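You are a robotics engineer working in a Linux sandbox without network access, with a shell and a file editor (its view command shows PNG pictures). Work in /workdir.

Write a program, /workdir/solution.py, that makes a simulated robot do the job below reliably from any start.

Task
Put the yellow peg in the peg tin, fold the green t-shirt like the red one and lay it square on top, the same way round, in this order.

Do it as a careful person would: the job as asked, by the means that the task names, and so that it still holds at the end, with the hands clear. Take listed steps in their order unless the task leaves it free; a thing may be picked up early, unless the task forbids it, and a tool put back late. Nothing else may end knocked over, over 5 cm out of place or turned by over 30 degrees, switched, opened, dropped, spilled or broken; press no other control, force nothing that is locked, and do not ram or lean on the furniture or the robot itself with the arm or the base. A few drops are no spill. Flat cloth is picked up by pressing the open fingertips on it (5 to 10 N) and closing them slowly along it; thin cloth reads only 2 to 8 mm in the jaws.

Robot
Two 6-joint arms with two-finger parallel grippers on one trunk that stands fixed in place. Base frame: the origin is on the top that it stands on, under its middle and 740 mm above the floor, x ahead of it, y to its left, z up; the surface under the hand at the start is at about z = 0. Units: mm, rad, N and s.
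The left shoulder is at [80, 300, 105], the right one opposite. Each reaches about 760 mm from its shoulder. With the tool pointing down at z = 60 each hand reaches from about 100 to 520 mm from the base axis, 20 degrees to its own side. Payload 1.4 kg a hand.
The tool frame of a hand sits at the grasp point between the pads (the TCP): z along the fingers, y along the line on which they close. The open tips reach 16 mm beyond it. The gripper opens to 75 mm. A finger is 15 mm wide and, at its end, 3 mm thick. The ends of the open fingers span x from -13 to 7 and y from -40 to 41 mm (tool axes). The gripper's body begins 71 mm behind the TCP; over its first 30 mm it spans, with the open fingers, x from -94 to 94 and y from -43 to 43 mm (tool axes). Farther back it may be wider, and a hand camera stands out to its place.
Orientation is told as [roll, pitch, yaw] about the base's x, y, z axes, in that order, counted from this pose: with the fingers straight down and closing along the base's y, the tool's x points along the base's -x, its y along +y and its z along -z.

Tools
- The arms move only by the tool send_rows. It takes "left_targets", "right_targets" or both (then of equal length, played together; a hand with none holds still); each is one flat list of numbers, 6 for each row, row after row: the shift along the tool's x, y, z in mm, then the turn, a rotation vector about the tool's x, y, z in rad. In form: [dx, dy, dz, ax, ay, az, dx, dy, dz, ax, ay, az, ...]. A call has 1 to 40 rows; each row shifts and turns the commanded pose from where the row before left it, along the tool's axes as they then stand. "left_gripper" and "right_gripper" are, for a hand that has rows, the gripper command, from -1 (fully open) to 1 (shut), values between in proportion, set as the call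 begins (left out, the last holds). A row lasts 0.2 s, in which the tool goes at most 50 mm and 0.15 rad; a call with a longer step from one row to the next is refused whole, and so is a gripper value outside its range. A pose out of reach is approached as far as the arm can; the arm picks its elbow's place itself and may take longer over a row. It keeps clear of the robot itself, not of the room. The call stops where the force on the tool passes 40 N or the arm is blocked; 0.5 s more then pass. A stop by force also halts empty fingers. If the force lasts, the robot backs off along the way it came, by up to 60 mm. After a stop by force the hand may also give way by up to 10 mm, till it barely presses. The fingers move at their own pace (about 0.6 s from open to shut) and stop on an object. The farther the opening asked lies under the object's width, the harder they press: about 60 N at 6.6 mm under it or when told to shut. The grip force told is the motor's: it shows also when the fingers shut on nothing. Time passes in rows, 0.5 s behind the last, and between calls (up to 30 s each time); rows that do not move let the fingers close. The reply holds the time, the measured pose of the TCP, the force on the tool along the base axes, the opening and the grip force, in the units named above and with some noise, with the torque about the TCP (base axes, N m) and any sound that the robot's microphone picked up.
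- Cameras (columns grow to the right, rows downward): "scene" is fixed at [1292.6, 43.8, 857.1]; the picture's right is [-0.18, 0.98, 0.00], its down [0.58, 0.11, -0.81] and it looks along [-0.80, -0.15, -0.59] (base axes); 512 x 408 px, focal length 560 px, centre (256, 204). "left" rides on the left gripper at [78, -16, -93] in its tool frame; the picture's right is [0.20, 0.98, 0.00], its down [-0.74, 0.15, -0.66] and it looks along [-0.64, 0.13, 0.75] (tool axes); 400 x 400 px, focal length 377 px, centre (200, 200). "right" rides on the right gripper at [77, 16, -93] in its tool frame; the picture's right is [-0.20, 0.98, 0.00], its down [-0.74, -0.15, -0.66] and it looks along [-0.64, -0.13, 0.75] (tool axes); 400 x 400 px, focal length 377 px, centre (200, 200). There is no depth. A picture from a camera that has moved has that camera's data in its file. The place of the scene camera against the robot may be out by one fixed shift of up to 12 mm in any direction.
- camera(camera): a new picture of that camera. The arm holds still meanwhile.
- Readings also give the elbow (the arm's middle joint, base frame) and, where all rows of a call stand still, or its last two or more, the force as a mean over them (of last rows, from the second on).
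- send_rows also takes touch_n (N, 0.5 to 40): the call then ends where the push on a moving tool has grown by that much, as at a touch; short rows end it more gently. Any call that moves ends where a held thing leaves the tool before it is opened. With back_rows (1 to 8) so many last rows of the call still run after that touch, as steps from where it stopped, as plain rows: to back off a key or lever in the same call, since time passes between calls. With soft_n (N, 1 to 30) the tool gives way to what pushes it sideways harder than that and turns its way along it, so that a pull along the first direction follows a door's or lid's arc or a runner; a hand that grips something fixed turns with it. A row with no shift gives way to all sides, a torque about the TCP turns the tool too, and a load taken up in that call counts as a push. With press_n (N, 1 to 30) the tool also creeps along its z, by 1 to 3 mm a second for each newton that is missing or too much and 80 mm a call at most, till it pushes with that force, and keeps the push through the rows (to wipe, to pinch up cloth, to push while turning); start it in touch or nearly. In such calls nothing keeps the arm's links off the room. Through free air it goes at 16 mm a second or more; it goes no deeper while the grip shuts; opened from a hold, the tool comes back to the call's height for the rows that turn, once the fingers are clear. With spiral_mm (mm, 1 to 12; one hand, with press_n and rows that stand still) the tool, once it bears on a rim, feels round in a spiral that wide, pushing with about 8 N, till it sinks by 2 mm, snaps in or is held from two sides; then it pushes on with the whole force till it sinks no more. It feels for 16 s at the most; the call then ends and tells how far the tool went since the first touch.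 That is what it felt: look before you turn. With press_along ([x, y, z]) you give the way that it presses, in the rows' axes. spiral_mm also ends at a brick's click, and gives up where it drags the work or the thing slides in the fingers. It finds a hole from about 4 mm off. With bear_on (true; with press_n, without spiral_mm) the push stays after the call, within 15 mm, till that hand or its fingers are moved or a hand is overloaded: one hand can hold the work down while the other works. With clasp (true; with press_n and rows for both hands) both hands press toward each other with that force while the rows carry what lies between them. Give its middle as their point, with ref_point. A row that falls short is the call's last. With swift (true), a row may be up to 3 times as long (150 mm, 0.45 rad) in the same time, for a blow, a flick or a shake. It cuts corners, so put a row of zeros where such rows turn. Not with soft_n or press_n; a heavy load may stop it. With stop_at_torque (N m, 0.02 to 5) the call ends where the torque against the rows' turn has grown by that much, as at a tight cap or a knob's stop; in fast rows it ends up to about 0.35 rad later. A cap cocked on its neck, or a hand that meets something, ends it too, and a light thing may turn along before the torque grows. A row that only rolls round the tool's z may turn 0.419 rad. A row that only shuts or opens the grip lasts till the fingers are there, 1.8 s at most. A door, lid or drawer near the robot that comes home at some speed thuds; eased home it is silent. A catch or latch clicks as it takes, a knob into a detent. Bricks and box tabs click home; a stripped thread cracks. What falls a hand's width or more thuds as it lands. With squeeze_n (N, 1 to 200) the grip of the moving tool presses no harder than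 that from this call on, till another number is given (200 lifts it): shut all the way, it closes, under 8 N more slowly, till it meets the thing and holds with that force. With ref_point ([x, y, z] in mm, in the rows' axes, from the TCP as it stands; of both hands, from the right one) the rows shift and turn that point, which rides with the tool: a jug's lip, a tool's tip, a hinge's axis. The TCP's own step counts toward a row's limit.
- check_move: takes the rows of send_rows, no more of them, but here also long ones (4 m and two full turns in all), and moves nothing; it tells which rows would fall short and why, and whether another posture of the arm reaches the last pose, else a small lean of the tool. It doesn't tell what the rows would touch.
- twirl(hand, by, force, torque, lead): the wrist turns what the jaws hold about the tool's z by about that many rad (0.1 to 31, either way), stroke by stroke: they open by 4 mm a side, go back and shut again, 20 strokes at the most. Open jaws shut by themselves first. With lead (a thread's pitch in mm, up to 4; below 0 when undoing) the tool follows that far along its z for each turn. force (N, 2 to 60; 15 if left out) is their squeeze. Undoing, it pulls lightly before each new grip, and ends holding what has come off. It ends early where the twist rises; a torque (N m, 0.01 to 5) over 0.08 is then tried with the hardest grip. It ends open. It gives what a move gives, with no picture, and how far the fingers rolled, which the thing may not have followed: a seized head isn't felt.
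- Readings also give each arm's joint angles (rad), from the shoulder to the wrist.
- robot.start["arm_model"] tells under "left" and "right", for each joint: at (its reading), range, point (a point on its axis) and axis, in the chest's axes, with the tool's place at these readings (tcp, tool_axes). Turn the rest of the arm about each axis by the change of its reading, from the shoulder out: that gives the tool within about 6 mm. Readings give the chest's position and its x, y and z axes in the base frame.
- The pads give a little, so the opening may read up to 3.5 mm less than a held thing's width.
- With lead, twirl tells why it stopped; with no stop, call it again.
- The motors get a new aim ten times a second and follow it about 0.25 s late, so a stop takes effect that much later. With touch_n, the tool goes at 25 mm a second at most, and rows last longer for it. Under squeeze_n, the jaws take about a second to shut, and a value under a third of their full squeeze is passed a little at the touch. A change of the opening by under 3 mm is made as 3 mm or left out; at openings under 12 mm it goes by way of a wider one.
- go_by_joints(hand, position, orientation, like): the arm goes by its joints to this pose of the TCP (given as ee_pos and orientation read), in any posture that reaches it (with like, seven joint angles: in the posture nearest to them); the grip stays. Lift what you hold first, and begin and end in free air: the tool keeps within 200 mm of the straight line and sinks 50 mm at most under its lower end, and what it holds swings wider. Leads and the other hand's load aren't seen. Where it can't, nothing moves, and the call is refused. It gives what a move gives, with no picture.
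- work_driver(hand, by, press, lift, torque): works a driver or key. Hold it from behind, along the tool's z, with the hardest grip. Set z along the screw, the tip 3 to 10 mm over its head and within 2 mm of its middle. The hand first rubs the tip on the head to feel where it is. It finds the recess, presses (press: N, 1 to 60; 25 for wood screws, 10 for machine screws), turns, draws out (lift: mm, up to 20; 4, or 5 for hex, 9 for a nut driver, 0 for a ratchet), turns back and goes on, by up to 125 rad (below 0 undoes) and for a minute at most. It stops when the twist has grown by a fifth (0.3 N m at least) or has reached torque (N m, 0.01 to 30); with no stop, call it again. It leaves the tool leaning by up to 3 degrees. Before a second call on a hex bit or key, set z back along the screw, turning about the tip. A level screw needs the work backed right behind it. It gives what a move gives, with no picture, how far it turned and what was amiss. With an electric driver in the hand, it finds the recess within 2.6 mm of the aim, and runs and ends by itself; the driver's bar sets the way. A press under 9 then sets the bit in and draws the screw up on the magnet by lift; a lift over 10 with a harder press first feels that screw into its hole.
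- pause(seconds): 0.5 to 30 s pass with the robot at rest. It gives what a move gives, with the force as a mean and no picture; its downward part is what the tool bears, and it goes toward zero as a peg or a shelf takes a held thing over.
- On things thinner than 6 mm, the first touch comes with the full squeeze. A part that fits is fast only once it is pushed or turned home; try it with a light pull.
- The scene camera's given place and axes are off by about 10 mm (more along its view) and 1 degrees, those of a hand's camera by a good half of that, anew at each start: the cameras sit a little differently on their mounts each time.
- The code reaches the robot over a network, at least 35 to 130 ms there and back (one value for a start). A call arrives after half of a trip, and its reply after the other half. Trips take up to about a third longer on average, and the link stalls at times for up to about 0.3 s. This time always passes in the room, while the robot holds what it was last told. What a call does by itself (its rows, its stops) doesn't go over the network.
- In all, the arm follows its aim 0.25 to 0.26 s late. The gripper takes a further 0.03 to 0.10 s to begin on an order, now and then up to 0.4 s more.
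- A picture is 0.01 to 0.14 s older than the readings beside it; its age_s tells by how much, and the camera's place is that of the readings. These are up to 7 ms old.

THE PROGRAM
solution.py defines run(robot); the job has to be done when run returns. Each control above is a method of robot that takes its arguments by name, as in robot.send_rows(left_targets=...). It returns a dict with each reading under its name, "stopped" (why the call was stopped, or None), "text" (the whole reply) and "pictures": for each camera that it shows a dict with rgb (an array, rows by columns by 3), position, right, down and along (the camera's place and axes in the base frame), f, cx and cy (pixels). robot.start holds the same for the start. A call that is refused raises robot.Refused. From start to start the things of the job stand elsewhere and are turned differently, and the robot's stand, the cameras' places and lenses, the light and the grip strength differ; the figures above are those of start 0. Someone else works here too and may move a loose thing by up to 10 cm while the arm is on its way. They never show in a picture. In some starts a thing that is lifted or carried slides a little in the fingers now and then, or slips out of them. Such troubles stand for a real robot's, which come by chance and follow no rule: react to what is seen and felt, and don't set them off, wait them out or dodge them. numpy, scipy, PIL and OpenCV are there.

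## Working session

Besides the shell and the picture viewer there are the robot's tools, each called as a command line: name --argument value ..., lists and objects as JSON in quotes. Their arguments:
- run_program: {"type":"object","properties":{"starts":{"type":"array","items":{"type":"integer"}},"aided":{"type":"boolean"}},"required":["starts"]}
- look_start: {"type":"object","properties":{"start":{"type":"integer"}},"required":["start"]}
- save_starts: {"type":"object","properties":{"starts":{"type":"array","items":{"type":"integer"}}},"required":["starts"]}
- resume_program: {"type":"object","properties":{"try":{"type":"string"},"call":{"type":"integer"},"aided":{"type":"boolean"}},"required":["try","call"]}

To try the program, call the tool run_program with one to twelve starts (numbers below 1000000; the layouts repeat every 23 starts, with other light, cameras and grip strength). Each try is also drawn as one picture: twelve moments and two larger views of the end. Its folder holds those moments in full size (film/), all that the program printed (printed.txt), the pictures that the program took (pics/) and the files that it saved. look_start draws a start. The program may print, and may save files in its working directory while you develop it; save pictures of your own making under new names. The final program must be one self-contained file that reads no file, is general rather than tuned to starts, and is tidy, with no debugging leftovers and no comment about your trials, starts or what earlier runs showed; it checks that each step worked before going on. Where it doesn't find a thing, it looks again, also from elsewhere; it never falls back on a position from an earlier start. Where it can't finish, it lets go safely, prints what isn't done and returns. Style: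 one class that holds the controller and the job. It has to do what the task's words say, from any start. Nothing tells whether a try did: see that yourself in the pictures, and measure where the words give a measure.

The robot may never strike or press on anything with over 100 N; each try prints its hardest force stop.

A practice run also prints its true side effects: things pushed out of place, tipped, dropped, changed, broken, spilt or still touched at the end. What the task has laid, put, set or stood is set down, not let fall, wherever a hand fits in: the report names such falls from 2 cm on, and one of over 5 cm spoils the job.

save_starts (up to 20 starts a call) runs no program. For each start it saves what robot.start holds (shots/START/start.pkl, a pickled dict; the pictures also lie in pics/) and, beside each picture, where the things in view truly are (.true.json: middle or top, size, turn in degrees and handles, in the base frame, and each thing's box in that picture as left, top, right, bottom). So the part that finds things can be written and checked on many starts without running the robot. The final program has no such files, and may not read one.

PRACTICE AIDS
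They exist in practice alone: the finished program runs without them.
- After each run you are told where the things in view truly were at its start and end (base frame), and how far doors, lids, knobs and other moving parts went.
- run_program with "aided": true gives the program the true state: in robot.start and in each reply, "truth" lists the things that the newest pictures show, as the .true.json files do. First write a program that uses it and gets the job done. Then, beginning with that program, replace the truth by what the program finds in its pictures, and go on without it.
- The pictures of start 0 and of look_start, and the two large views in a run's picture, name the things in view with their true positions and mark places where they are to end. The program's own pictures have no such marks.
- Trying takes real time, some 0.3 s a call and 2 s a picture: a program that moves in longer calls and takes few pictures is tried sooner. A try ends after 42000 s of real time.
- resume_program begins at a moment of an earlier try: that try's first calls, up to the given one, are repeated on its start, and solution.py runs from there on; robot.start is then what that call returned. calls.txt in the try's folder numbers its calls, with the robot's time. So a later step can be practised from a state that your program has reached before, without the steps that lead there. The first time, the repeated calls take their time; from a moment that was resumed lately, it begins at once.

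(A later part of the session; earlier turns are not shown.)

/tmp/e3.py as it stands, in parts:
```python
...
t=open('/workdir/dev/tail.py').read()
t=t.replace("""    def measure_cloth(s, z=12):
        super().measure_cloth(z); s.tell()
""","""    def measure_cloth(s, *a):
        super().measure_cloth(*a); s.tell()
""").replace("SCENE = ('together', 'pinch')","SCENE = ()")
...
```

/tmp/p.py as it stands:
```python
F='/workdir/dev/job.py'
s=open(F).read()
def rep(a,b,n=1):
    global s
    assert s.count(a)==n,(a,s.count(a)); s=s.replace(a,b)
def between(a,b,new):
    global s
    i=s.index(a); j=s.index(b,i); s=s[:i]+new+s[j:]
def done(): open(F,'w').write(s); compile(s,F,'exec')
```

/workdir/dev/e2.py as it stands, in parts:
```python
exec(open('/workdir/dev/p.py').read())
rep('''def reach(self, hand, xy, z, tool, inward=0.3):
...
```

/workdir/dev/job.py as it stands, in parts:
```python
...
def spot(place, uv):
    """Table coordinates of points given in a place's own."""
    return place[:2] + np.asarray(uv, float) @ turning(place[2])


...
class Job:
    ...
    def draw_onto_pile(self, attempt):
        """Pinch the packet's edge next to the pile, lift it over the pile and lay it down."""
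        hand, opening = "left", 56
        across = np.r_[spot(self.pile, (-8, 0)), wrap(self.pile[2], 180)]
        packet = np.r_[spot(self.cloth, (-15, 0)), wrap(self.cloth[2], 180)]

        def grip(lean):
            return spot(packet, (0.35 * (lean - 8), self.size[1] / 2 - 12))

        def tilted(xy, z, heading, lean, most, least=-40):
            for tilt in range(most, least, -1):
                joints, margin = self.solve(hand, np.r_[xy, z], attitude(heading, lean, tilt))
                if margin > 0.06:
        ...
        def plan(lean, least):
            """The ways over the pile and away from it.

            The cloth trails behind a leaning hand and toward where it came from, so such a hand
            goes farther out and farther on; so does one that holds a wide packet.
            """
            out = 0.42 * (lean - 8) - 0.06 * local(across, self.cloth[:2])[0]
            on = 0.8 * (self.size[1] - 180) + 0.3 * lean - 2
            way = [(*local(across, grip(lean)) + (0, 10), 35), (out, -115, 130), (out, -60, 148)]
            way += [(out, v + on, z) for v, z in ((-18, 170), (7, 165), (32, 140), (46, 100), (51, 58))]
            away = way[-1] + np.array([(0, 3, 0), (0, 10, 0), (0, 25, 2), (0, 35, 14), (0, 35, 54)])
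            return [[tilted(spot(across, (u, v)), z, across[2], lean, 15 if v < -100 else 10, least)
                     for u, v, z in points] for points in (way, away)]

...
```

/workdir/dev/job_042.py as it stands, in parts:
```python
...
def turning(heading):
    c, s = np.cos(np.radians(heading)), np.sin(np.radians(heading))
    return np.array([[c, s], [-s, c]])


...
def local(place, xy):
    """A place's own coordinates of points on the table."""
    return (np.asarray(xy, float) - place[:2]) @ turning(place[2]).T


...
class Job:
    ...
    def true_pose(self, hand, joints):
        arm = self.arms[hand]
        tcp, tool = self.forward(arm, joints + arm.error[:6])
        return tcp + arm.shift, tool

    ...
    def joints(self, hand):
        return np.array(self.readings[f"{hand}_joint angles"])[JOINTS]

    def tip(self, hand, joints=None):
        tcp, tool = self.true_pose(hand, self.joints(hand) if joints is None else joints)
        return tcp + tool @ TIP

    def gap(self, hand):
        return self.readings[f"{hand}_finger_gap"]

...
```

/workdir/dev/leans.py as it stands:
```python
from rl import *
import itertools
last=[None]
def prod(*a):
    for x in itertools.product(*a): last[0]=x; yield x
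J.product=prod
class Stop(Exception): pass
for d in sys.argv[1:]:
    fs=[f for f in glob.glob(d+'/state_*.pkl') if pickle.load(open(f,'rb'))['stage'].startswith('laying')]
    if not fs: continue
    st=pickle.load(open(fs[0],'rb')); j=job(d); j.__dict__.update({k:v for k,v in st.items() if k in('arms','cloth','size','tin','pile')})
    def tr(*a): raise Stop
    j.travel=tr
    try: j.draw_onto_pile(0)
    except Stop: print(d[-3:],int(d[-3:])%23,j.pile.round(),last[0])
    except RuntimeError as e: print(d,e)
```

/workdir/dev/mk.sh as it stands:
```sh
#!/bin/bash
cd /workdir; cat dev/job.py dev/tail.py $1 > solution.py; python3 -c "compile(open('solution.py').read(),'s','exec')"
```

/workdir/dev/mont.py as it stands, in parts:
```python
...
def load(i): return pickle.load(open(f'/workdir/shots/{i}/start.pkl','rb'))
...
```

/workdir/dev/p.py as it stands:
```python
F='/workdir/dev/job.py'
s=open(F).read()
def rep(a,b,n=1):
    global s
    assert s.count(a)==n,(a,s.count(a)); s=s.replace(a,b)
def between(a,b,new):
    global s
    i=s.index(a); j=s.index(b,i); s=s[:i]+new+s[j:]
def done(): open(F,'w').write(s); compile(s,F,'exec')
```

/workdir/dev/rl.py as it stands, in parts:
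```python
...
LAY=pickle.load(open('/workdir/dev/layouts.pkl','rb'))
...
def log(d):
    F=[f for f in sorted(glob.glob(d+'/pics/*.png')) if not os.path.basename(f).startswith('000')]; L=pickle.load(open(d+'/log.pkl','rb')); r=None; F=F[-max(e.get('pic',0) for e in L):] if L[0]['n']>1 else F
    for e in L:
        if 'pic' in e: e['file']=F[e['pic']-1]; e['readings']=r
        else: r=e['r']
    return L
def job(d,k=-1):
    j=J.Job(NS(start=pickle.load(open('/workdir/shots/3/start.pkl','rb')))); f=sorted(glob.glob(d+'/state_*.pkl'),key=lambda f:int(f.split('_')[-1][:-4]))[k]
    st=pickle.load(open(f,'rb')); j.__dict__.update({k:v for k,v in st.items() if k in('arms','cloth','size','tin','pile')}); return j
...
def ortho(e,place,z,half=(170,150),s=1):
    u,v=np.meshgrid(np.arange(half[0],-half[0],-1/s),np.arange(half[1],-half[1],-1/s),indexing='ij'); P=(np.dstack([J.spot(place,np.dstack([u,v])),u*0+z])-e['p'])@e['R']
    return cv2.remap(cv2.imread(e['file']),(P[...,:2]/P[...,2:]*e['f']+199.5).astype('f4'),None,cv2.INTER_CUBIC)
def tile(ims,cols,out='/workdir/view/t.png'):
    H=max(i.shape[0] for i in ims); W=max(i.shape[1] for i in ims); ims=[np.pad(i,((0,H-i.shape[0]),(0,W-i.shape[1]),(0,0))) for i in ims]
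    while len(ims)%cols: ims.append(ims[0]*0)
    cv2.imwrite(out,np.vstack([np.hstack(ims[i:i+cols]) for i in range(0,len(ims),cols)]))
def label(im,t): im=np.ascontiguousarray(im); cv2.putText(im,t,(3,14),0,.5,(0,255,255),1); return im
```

```bash
cd /workdir/dev; grep -n "on = " job_042.py job_027.py; cat > land4.py <<'E'
from rl import *
for d in sys.argv[1:]:
    if not os.path.exists(d+'/end.pkl'): continue
    st={s['stage']:s for s in (pickle.load(open(f,'rb')) for f in glob.glob(d+'/state_*.pkl'))}; b=st['laying the shirt on the pile']; p=b['pile']; j=job(d); A=pickle.load(open(d+'/log.pkl','rb')); L=[e for e in A if e['stage']=='laying the shirt on the pile' and e['name']=='send_rows']
    E=pickle.load(open(d+'/end.pkl','rb')); k=[i for i,e in enumerate(L) if e['k'].get('left_gripper')==1][-1]; j.readings=L[k-1]['r']; touch=J.local(b['cloth'],j.tip('left')[:2]); j.readings=L[k]['r']; gap=j.gap('left')
    j.readings=L[k+1]['r']; end=J.local(p,j.tip('left')[:2]); tool=j.true_pose('left',j.joints('left'))[1]; lean,tilt=np.degrees(np.arcsin(J.turning(p[2])@tool[:2,2])); w=b['size'][1]
    pred=end[1]-60+.14*(lean-17)-.89*tilt-.85*(w-180)
    print(d[8:11],d[-3:],'%2d'%(int(d[-3:])%23),'lean %2.0f tilt %3.0f w %.0f depth %2.0f gap %.1f %.1f end %2.0f pred %3.0f'%(lean,tilt,w,w/2-touch[1],gap,j.gap('left'),end[1],pred),'seen',J.local(p,E['cloth'][:2]).round(),E['size'].round())
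E
python3 land4.py ../runs/042_* ../runs/041_* ../runs/029_*
```

```text
042 552  0 lean 20 tilt  -9 w 176 depth 13 gap 4.5 4.5 end 53 pred   5 seen [ 4. -3.] [195. 183.]
042 553  1 lean 13 tilt  -9 w 182 depth 12 gap 4.9 4.9 end 55 pred   1 seen [6. 7.] [207. 180.]
042 554  2 lean  4 tilt  -9 w 183 depth  9 gap 6.0 5.2 end 57 pred   1 seen [2. 7.] [197. 180.]
042 555  3 lean 14 tilt  -9 w 180 depth 11 gap 4.1 4.1 end 55 pred   3 seen [-5.  5.] [193. 188.]
042 556  4 lean 25 tilt  -9 w 194 depth 12 gap 4.3 4.3 end 59 pred  -4 seen [ -1. -21.] [189. 187.]
042 557  5 lean 14 tilt  -9 w 183 depth 10 gap 5.2 5.2 end 59 pred   4 seen [3. 1.] [210. 190.]
042 558  6 lean  6 tilt  -9 w 181 depth 12 gap 5.9 5.8 end 56 pred   1 seen [ 1. 10.] [204. 187.]
042 559  7 lean 14 tilt  -9 w 187 depth 13 gap 5.9 5.7 end 57 pred  -1 seen [6. 4.] [202. 187.]
042 560  8 lean 35 tilt  -8 w 177 depth 11 gap 4.4 4.0 end 53 pred   5 seen [ 2. -8.] [195. 179.]
042 561  9 lean  8 tilt  -8 w 176 depth 11 gap 5.5 5.5 end 54 pred   3 seen [ 6. 14.] [197. 183.]
042 565 13 lean 14 tilt  -8 w 180 depth  7 gap 7.0 6.5 end 57 pred   3 seen [6. 2.] [202. 188.]
042 570 18 lean 28 tilt  -0 w 186 depth 11 gap 5.3 5.2 end 52 pred -11 seen [  2. -12.] [197. 206.]
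041 529  0 lean 16 tilt -10 w 177 depth 12 gap 5.2 5.2 end 58 pred  10 seen [-3. -9.] [214. 190.]
041 530  1 lean  9 tilt -11 w 169 depth 12 gap 6.2 6.2 end 54 pred  12 seen [ 6. -3.] [192. 182.]
041 534  5 lean 10 tilt -10 w 179 depth 11 gap 5.7 5.6 end 57 pred   6 seen [  1. -14.] [207. 201.]
041 537  8 lean 34 tilt  -9 w 189 depth  5 gap 4.0 4.0 end 60 pred   2 seen [-16. -20.] [209. 188.]
041 540 11 lean  6 tilt -10 w 179 depth 10 gap 5.7 5.7 end 59 pred   7 seen [ 1. -6.] [201. 187.]
041 543 14 lean 10 tilt -11 w 174 depth 15 gap 5.9 5.6 end 52 pred   6 seen [  3. -10.] [201. 193.]
041 545 16 lean 20 tilt -10 w 182 depth 13 gap 5.4 5.4 end 57 pred   4 seen [ -5. -12.] [204. 182.]
041 548 19 lean 18 tilt -11 w 188 depth 14 gap 5.6 5.6 end 60 pred   4 seen [ -5. -11.] [207. 195.]
041 549 20 lean 14 tilt  -9 w 176 depth 10 gap 4.5 4.5 end 58 pred   9 seen [ -8. -19.] [206. 192.]
041 550 21 lean 10 tilt -11 w 190 depth 11 gap 5.0 4.7 end 60 pred  -0 seen [-15. -16.] [197. 181.]
029 507  1 lean 12 tilt  -9 w 174 depth 12 gap 5.6 5.6 end 51 pred   3 seen [4. 1.] [207. 182.]
029 508  2 lean  4 tilt  -9 w 183 depth  9 gap 4.6 4.6 end 57 pred   0 seen [ 0. -4.] [196. 180.]
029 509  3 lean 14 tilt  -9 w 174 depth 12 gap 5.3 5.2 end 51 pred   4 seen [-3.  3.] [210. 190.]
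029 510  4 lean 28 tilt  -8 w 176 depth 12 gap 5.4 5.4 end 53 pred   6 seen [ 2. -3.] [214. 182.]
029 512  6 lean  8 tilt  -9 w 182 depth 10 gap 4.3 4.2 end 54 pred  -1 seen [14. -4.] [191. 196.]
029 513  7 lean 15 tilt  -9 w 180 depth 12 gap 5.3 5.3 end 55 pred   2 seen [ 7. -0.] [202. 187.]
029 515  9 lean  8 tilt  -8 w 176 depth 12 gap 7.4 6.7 end 55 pred   4 seen [8. 9.] [204. 180.]
029 516 10 lean 29 tilt  -8 w 179 depth 14 gap 5.3 5.3 end 54 pred   4 seen [ 3. -0.] [216. 184.]
029 518 12 lean  6 tilt  -9 w 184 depth 11 gap 5.4 5.1 end 55 pred  -2 seen [-2. -7.] [209. 192.]
029 521 15 lean  6 tilt  -9 w 182 depth 11 gap 5.4 5.3 end 59 pred   4 seen [-3.  6.] [211. 180.]
029 523 17 lean  6 tilt  -9 w 181 depth  9 gap 6.2 6.0 end 56 pred   1 seen [ 5. -6.] [199. 188.]
029 528 22 lean 18 tilt  -9 w 174 depth 12 gap 5.5 5.5 end 52 pred   5 seen [5. 7.] [215. 179.]
```

```bash
cd /workdir/dev; cat > first.py <<'E'
from rl import *
ims=[]
for d in sys.argv[1:]:
    L=log(d); S=[e for e in L if e['stage']=='folding the sides in']; k=[i for i,e in enumerate(S) if 1 in (e['k'].get('left_gripper'),e['k'].get('right_gripper'))][0]
    e=[e for e in S[k:] if 'p' in e][0]; pl=e['cloth']; t=[t for t in e['r']['truth'] if t['name']=='green t-shirt'][0]; nk=np.r_[t['neck'][:2],pl[2]]; C=np.array(t['own_corners'])
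    ims.append(label(ortho(e,np.r_[J.spot(nk,(130,0)),pl[2]],8,(160,115)),d[-3:])); print(d[-3:],t['top_z'],np.c_[J.local(nk,C[:,:2]),C[:,2]].round().astype(int).tolist())
tile(ims,6)
E
python3 first.py ../runs/027_start498 ../runs/048_start590 ../runs/049_start613 ../runs/049_start600 ../runs/048_start593 ../runs/027_start489 ../runs/049_start611 ../runs/049_start612 ../runs/049_start614 ../runs/049_start616 ../runs/049_start607 ../runs/049_start598
```

```text
498 31.0 [[422, 182, 2], [426, -39, 7], [97, 16, 30], [78, 255, 2]]
590 31.0 [[423, 178, 2], [423, -30, 6], [97, -12, 24], [81, 254, 2]]
613 32.0 [[422, 184, 2], [425, -34, 6], [103, 13, 30], [79, 256, 1]]
600 31.0 [[422, 181, 2], [427, -31, 7], [98, 7, 29], [80, 254, 2]]
593 31.0 [[428, 167, 2], [420, -27, 7], [93, 5, 26], [88, 253, 1]]
489 29.0 [[427, 172, 2], [422, -34, 7], [111, 2, 27], [85, 253, 2]]
611 25.0 [[425, 174, 2], [424, -46, 7], [87, 53, 19], [83, 254, 2]]
612 24.0 [[429, 171, 2], [424, -39, 7], [77, 54, 16], [84, 253, 2]]
614 23.0 [[419, 187, 2], [430, -41, 8], [93, 78, 17], [72, 252, 2]]
616 23.0 [[426, 176, 2], [424, -45, 7], [85, 54, 18], [82, 255, 2]]
607 36.0 [[432, 141, 2], [418, -70, 7], [89, 1, 25], [86, 231, 2]]
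598 24.0 [[426, 174, 2], [423, -40, 6], [80, 66, 18], [83, 254, 2]]
```

View /workdir/view/t.png

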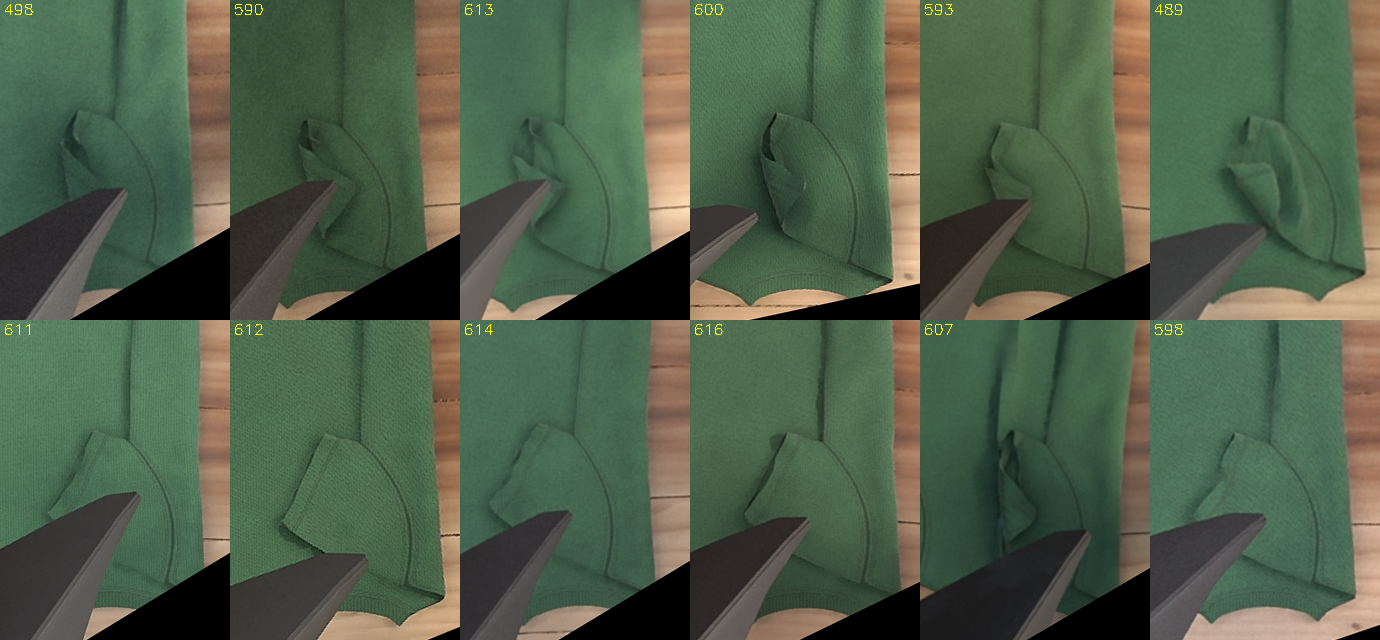

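```bash
cd /workdir/dev; ls ../runs/049_start608/film; python3 -c "
import cv2,glob
from rl import *
ims=[]
for n in (598,600,602,606,607,608,611,612,613,614,616,617):
    L=log('../runs/049_start%d'%n); E=[e for e in L if e['stage']=='side' and 'file' in e]
    ims.append(label(cv2.imread(E[0]['file'])[0:300,20:380],str(n)))
tile(ims,4)"
```

```text
00_0s.png
01_28s.png
02_50s.png
03_72s.png
04_91s.png
05_108s.png
06_130s.png
07_164s.png
08_197s.png
09_248s.png
10_293s.png
11_334s.pngTraceback (most recent call last):
  File "<string>", line 7, in <module>
    ims.append(label(cv2.imread(E[0]['file'])[0:300,20:380],str(n)))
                                ~^^^
IndexError: list index out of range
```

View /workdir/view/t.png

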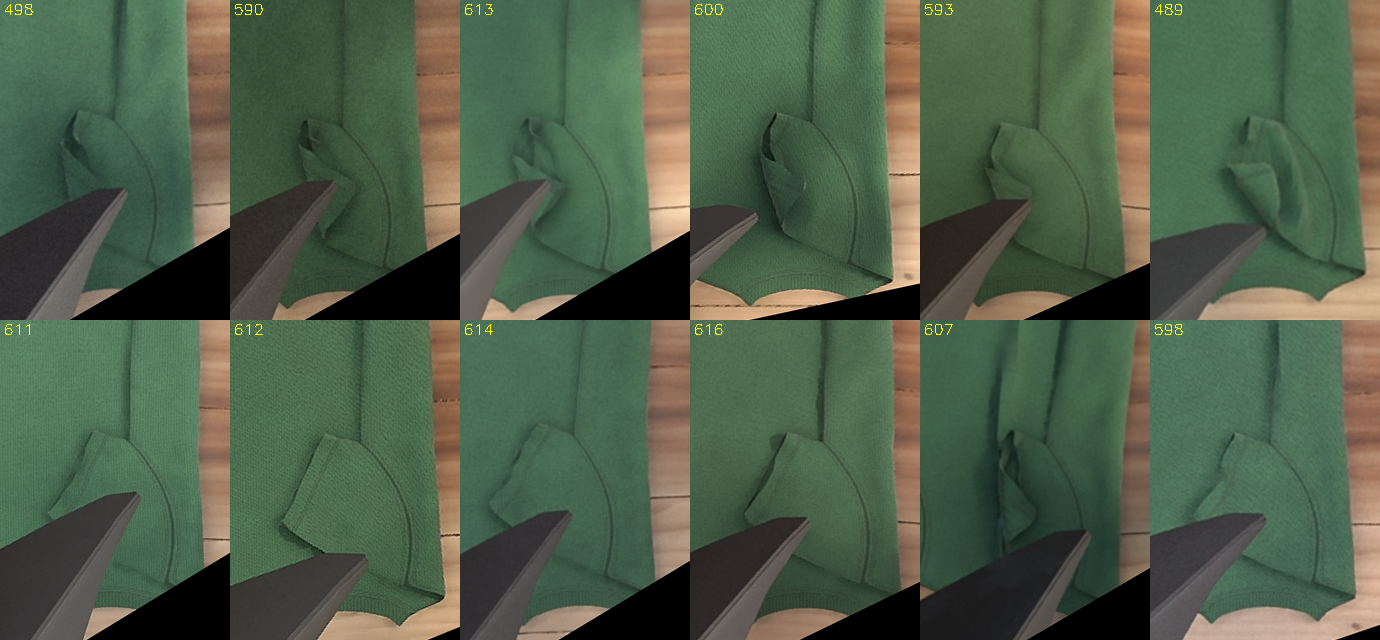

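```bash
cd /workdir/dev; cat > ends.py <<'E'
from rl import *
ims=[]
for d in sys.argv[1:]:
    f=sorted(glob.glob(d+'/film/*.png'))[-1]; im=cv2.imread(f); j=json.load(open(glob.glob(d+'/pics/000_scene.json')[0]))
    r=LAY[int(d[-3:])%23]['folded red t-shirt']; b=im.astype(int); g=((b[...,1]-b[...,2]>12)&(b[...,1]-b[...,0]>5)).astype('u1'); n,l,st,c=cv2.connectedComponentsWithStats(g); k=1+st[1:,4].argmax(); x,y=c[k]
    s=im.shape[1]/512; ims.append(label(cv2.resize(cv2.getRectSubPix(im,(int(150*s),int(110*s)),(x,y+8*s)),(360,264),interpolation=cv2.INTER_CUBIC),d[-3:]))
print(im.shape); tile(ims,4)
E
python3 ends.py ../runs/049_*
```

```text
Traceback (most recent call last):
  File "/workdir/dev/ends.py", line 5, in <module>
    r=LAY[int(d[-3:])%23]['folded red t-shirt']; b=im.astype(int); g=((b[...,1]-b[...,2]>12)&(b[...,1]-b[...,0]>5)).astype('u1'); n,l,st,c=cv2.connectedComponentsWithStats(g); k=1+st[1:,4].argmax(); x,y=c[k]
                                                                                                                                                                                    ~~~~~~~~~~~~~~~^^
ValueError: attempt to get argmax of an empty sequence
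```

View /workdir/view/t.png

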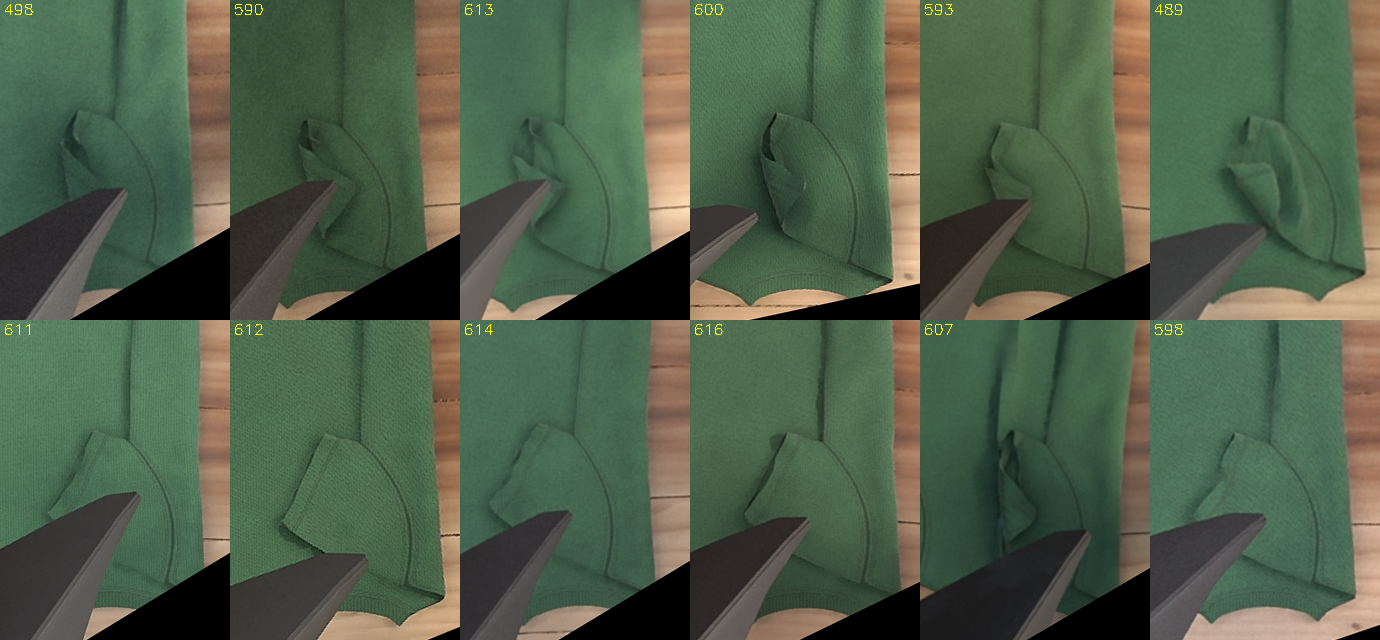

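View /workdir/runs/049_start608/film.png

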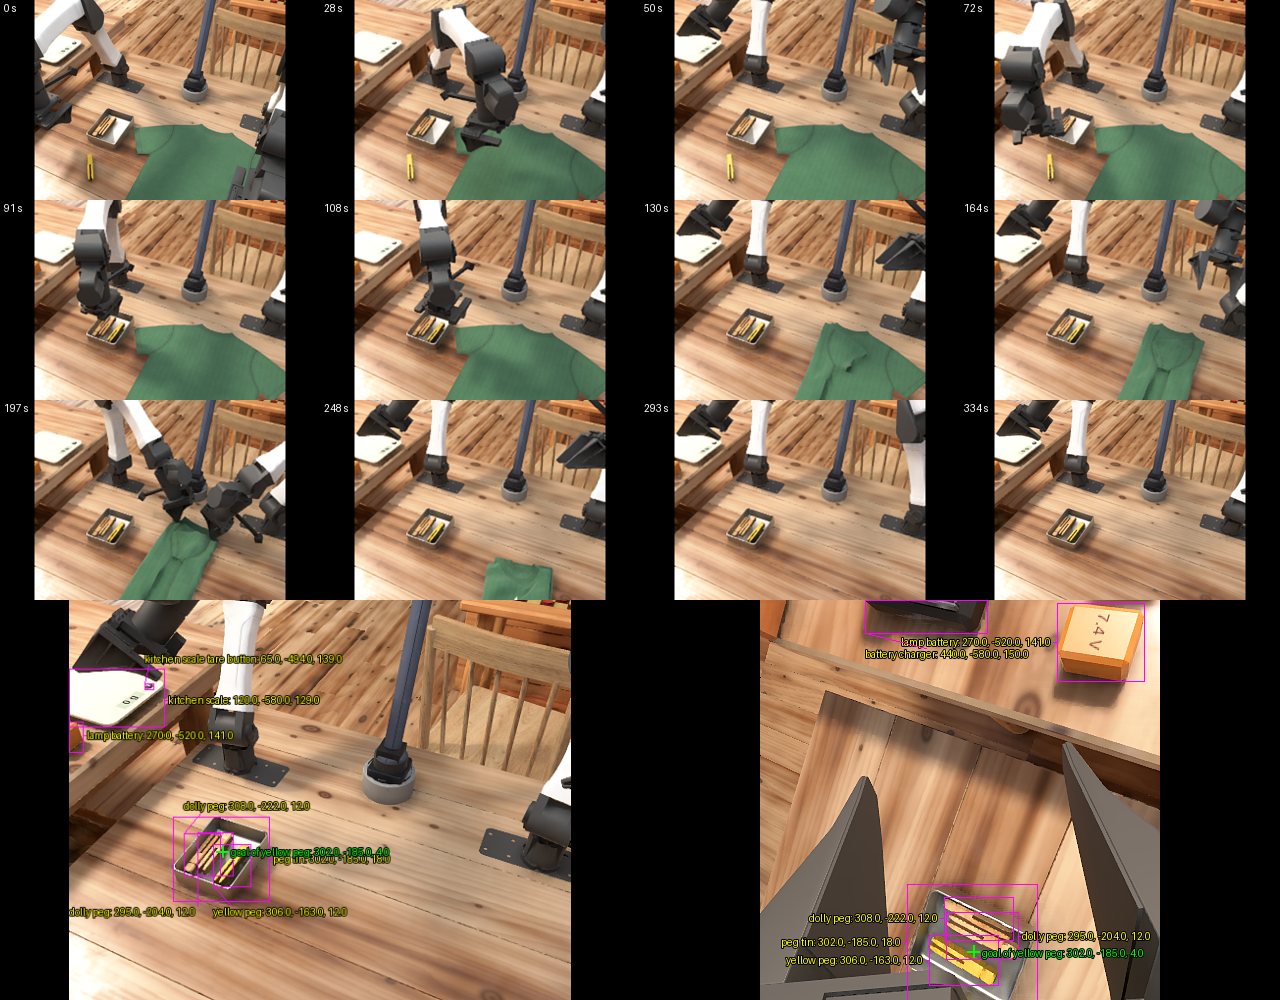

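```bash
cd /workdir/dev; cat > e3.py <<'E'
exec(open('/workdir/dev/p.py').read())
rep("spot(self.pile, (-8, 0))","spot(self.pile, (-3, 0))")
rep("spot(self.cloth, (-15, 0))","spot(self.cloth, (-14, 0))")
rep("(0.35 * (lean - 8), self","(0.25 * (lean - 8), self")
rep("out = 0.42 * (lean - 8) - 0.06 * local","out = 0.3 * (lean - 8) - 0.035 * local")
rep("on = 0.8 * (self.size[1] - 180) + 0.3 * lean - 2","on = 0.85 * (self.size[1] - 180) + 0.1 * lean - 0.7 * least - 2.5")
done()
E
python3 e3.py; python3 leans.py ../runs/049_*; ./mk.sh; (python3 dry.py 0 1 2 3 4 5 6 7 8 9 10 11 > d1.txt 2>&1 & python3 dry.py 12 13 14 15 16 17 18 19 20 21 22 > d2.txt 2>&1; wait); cat d1.txt d2.txt | grep -v -e "^The peg" -e "time" | tr '\n' ' '; cp job.py job_051.py
```

```text
598 0 [498. 486.  10.] (-5, 20)
600 2 [318. 418.   5.] (-5, 4)
602 4 [466. 594.  35.] (-5, 30)
606 8 [492. 554.   4.] (-5, 36)
607 9 [222. 560.  17.] (-5, 8)
608 10 [476. 578.  15.] (-5, 28)
611 13 [386. 560. -10.] (-5, 12)
612 14 [432. 452.  25.] (-5, 14)
613 15 [228. 594.  13.] (-5, 6)
614 16 [454. 538.  30.] (-5, 22)
616 18 [448. 562. -29.] (-15, 34)
617 19 [488. 402.   5.] (-5, 20)
== 0 == 1 == 2 == 3 == 4 == 5 == 6 == 7 == 8 == 9 == 10 == 11 == 12 == 13 == 14 == 15 == 16 == 17 == 18 == 19 == 20 == 21 == 22 
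```

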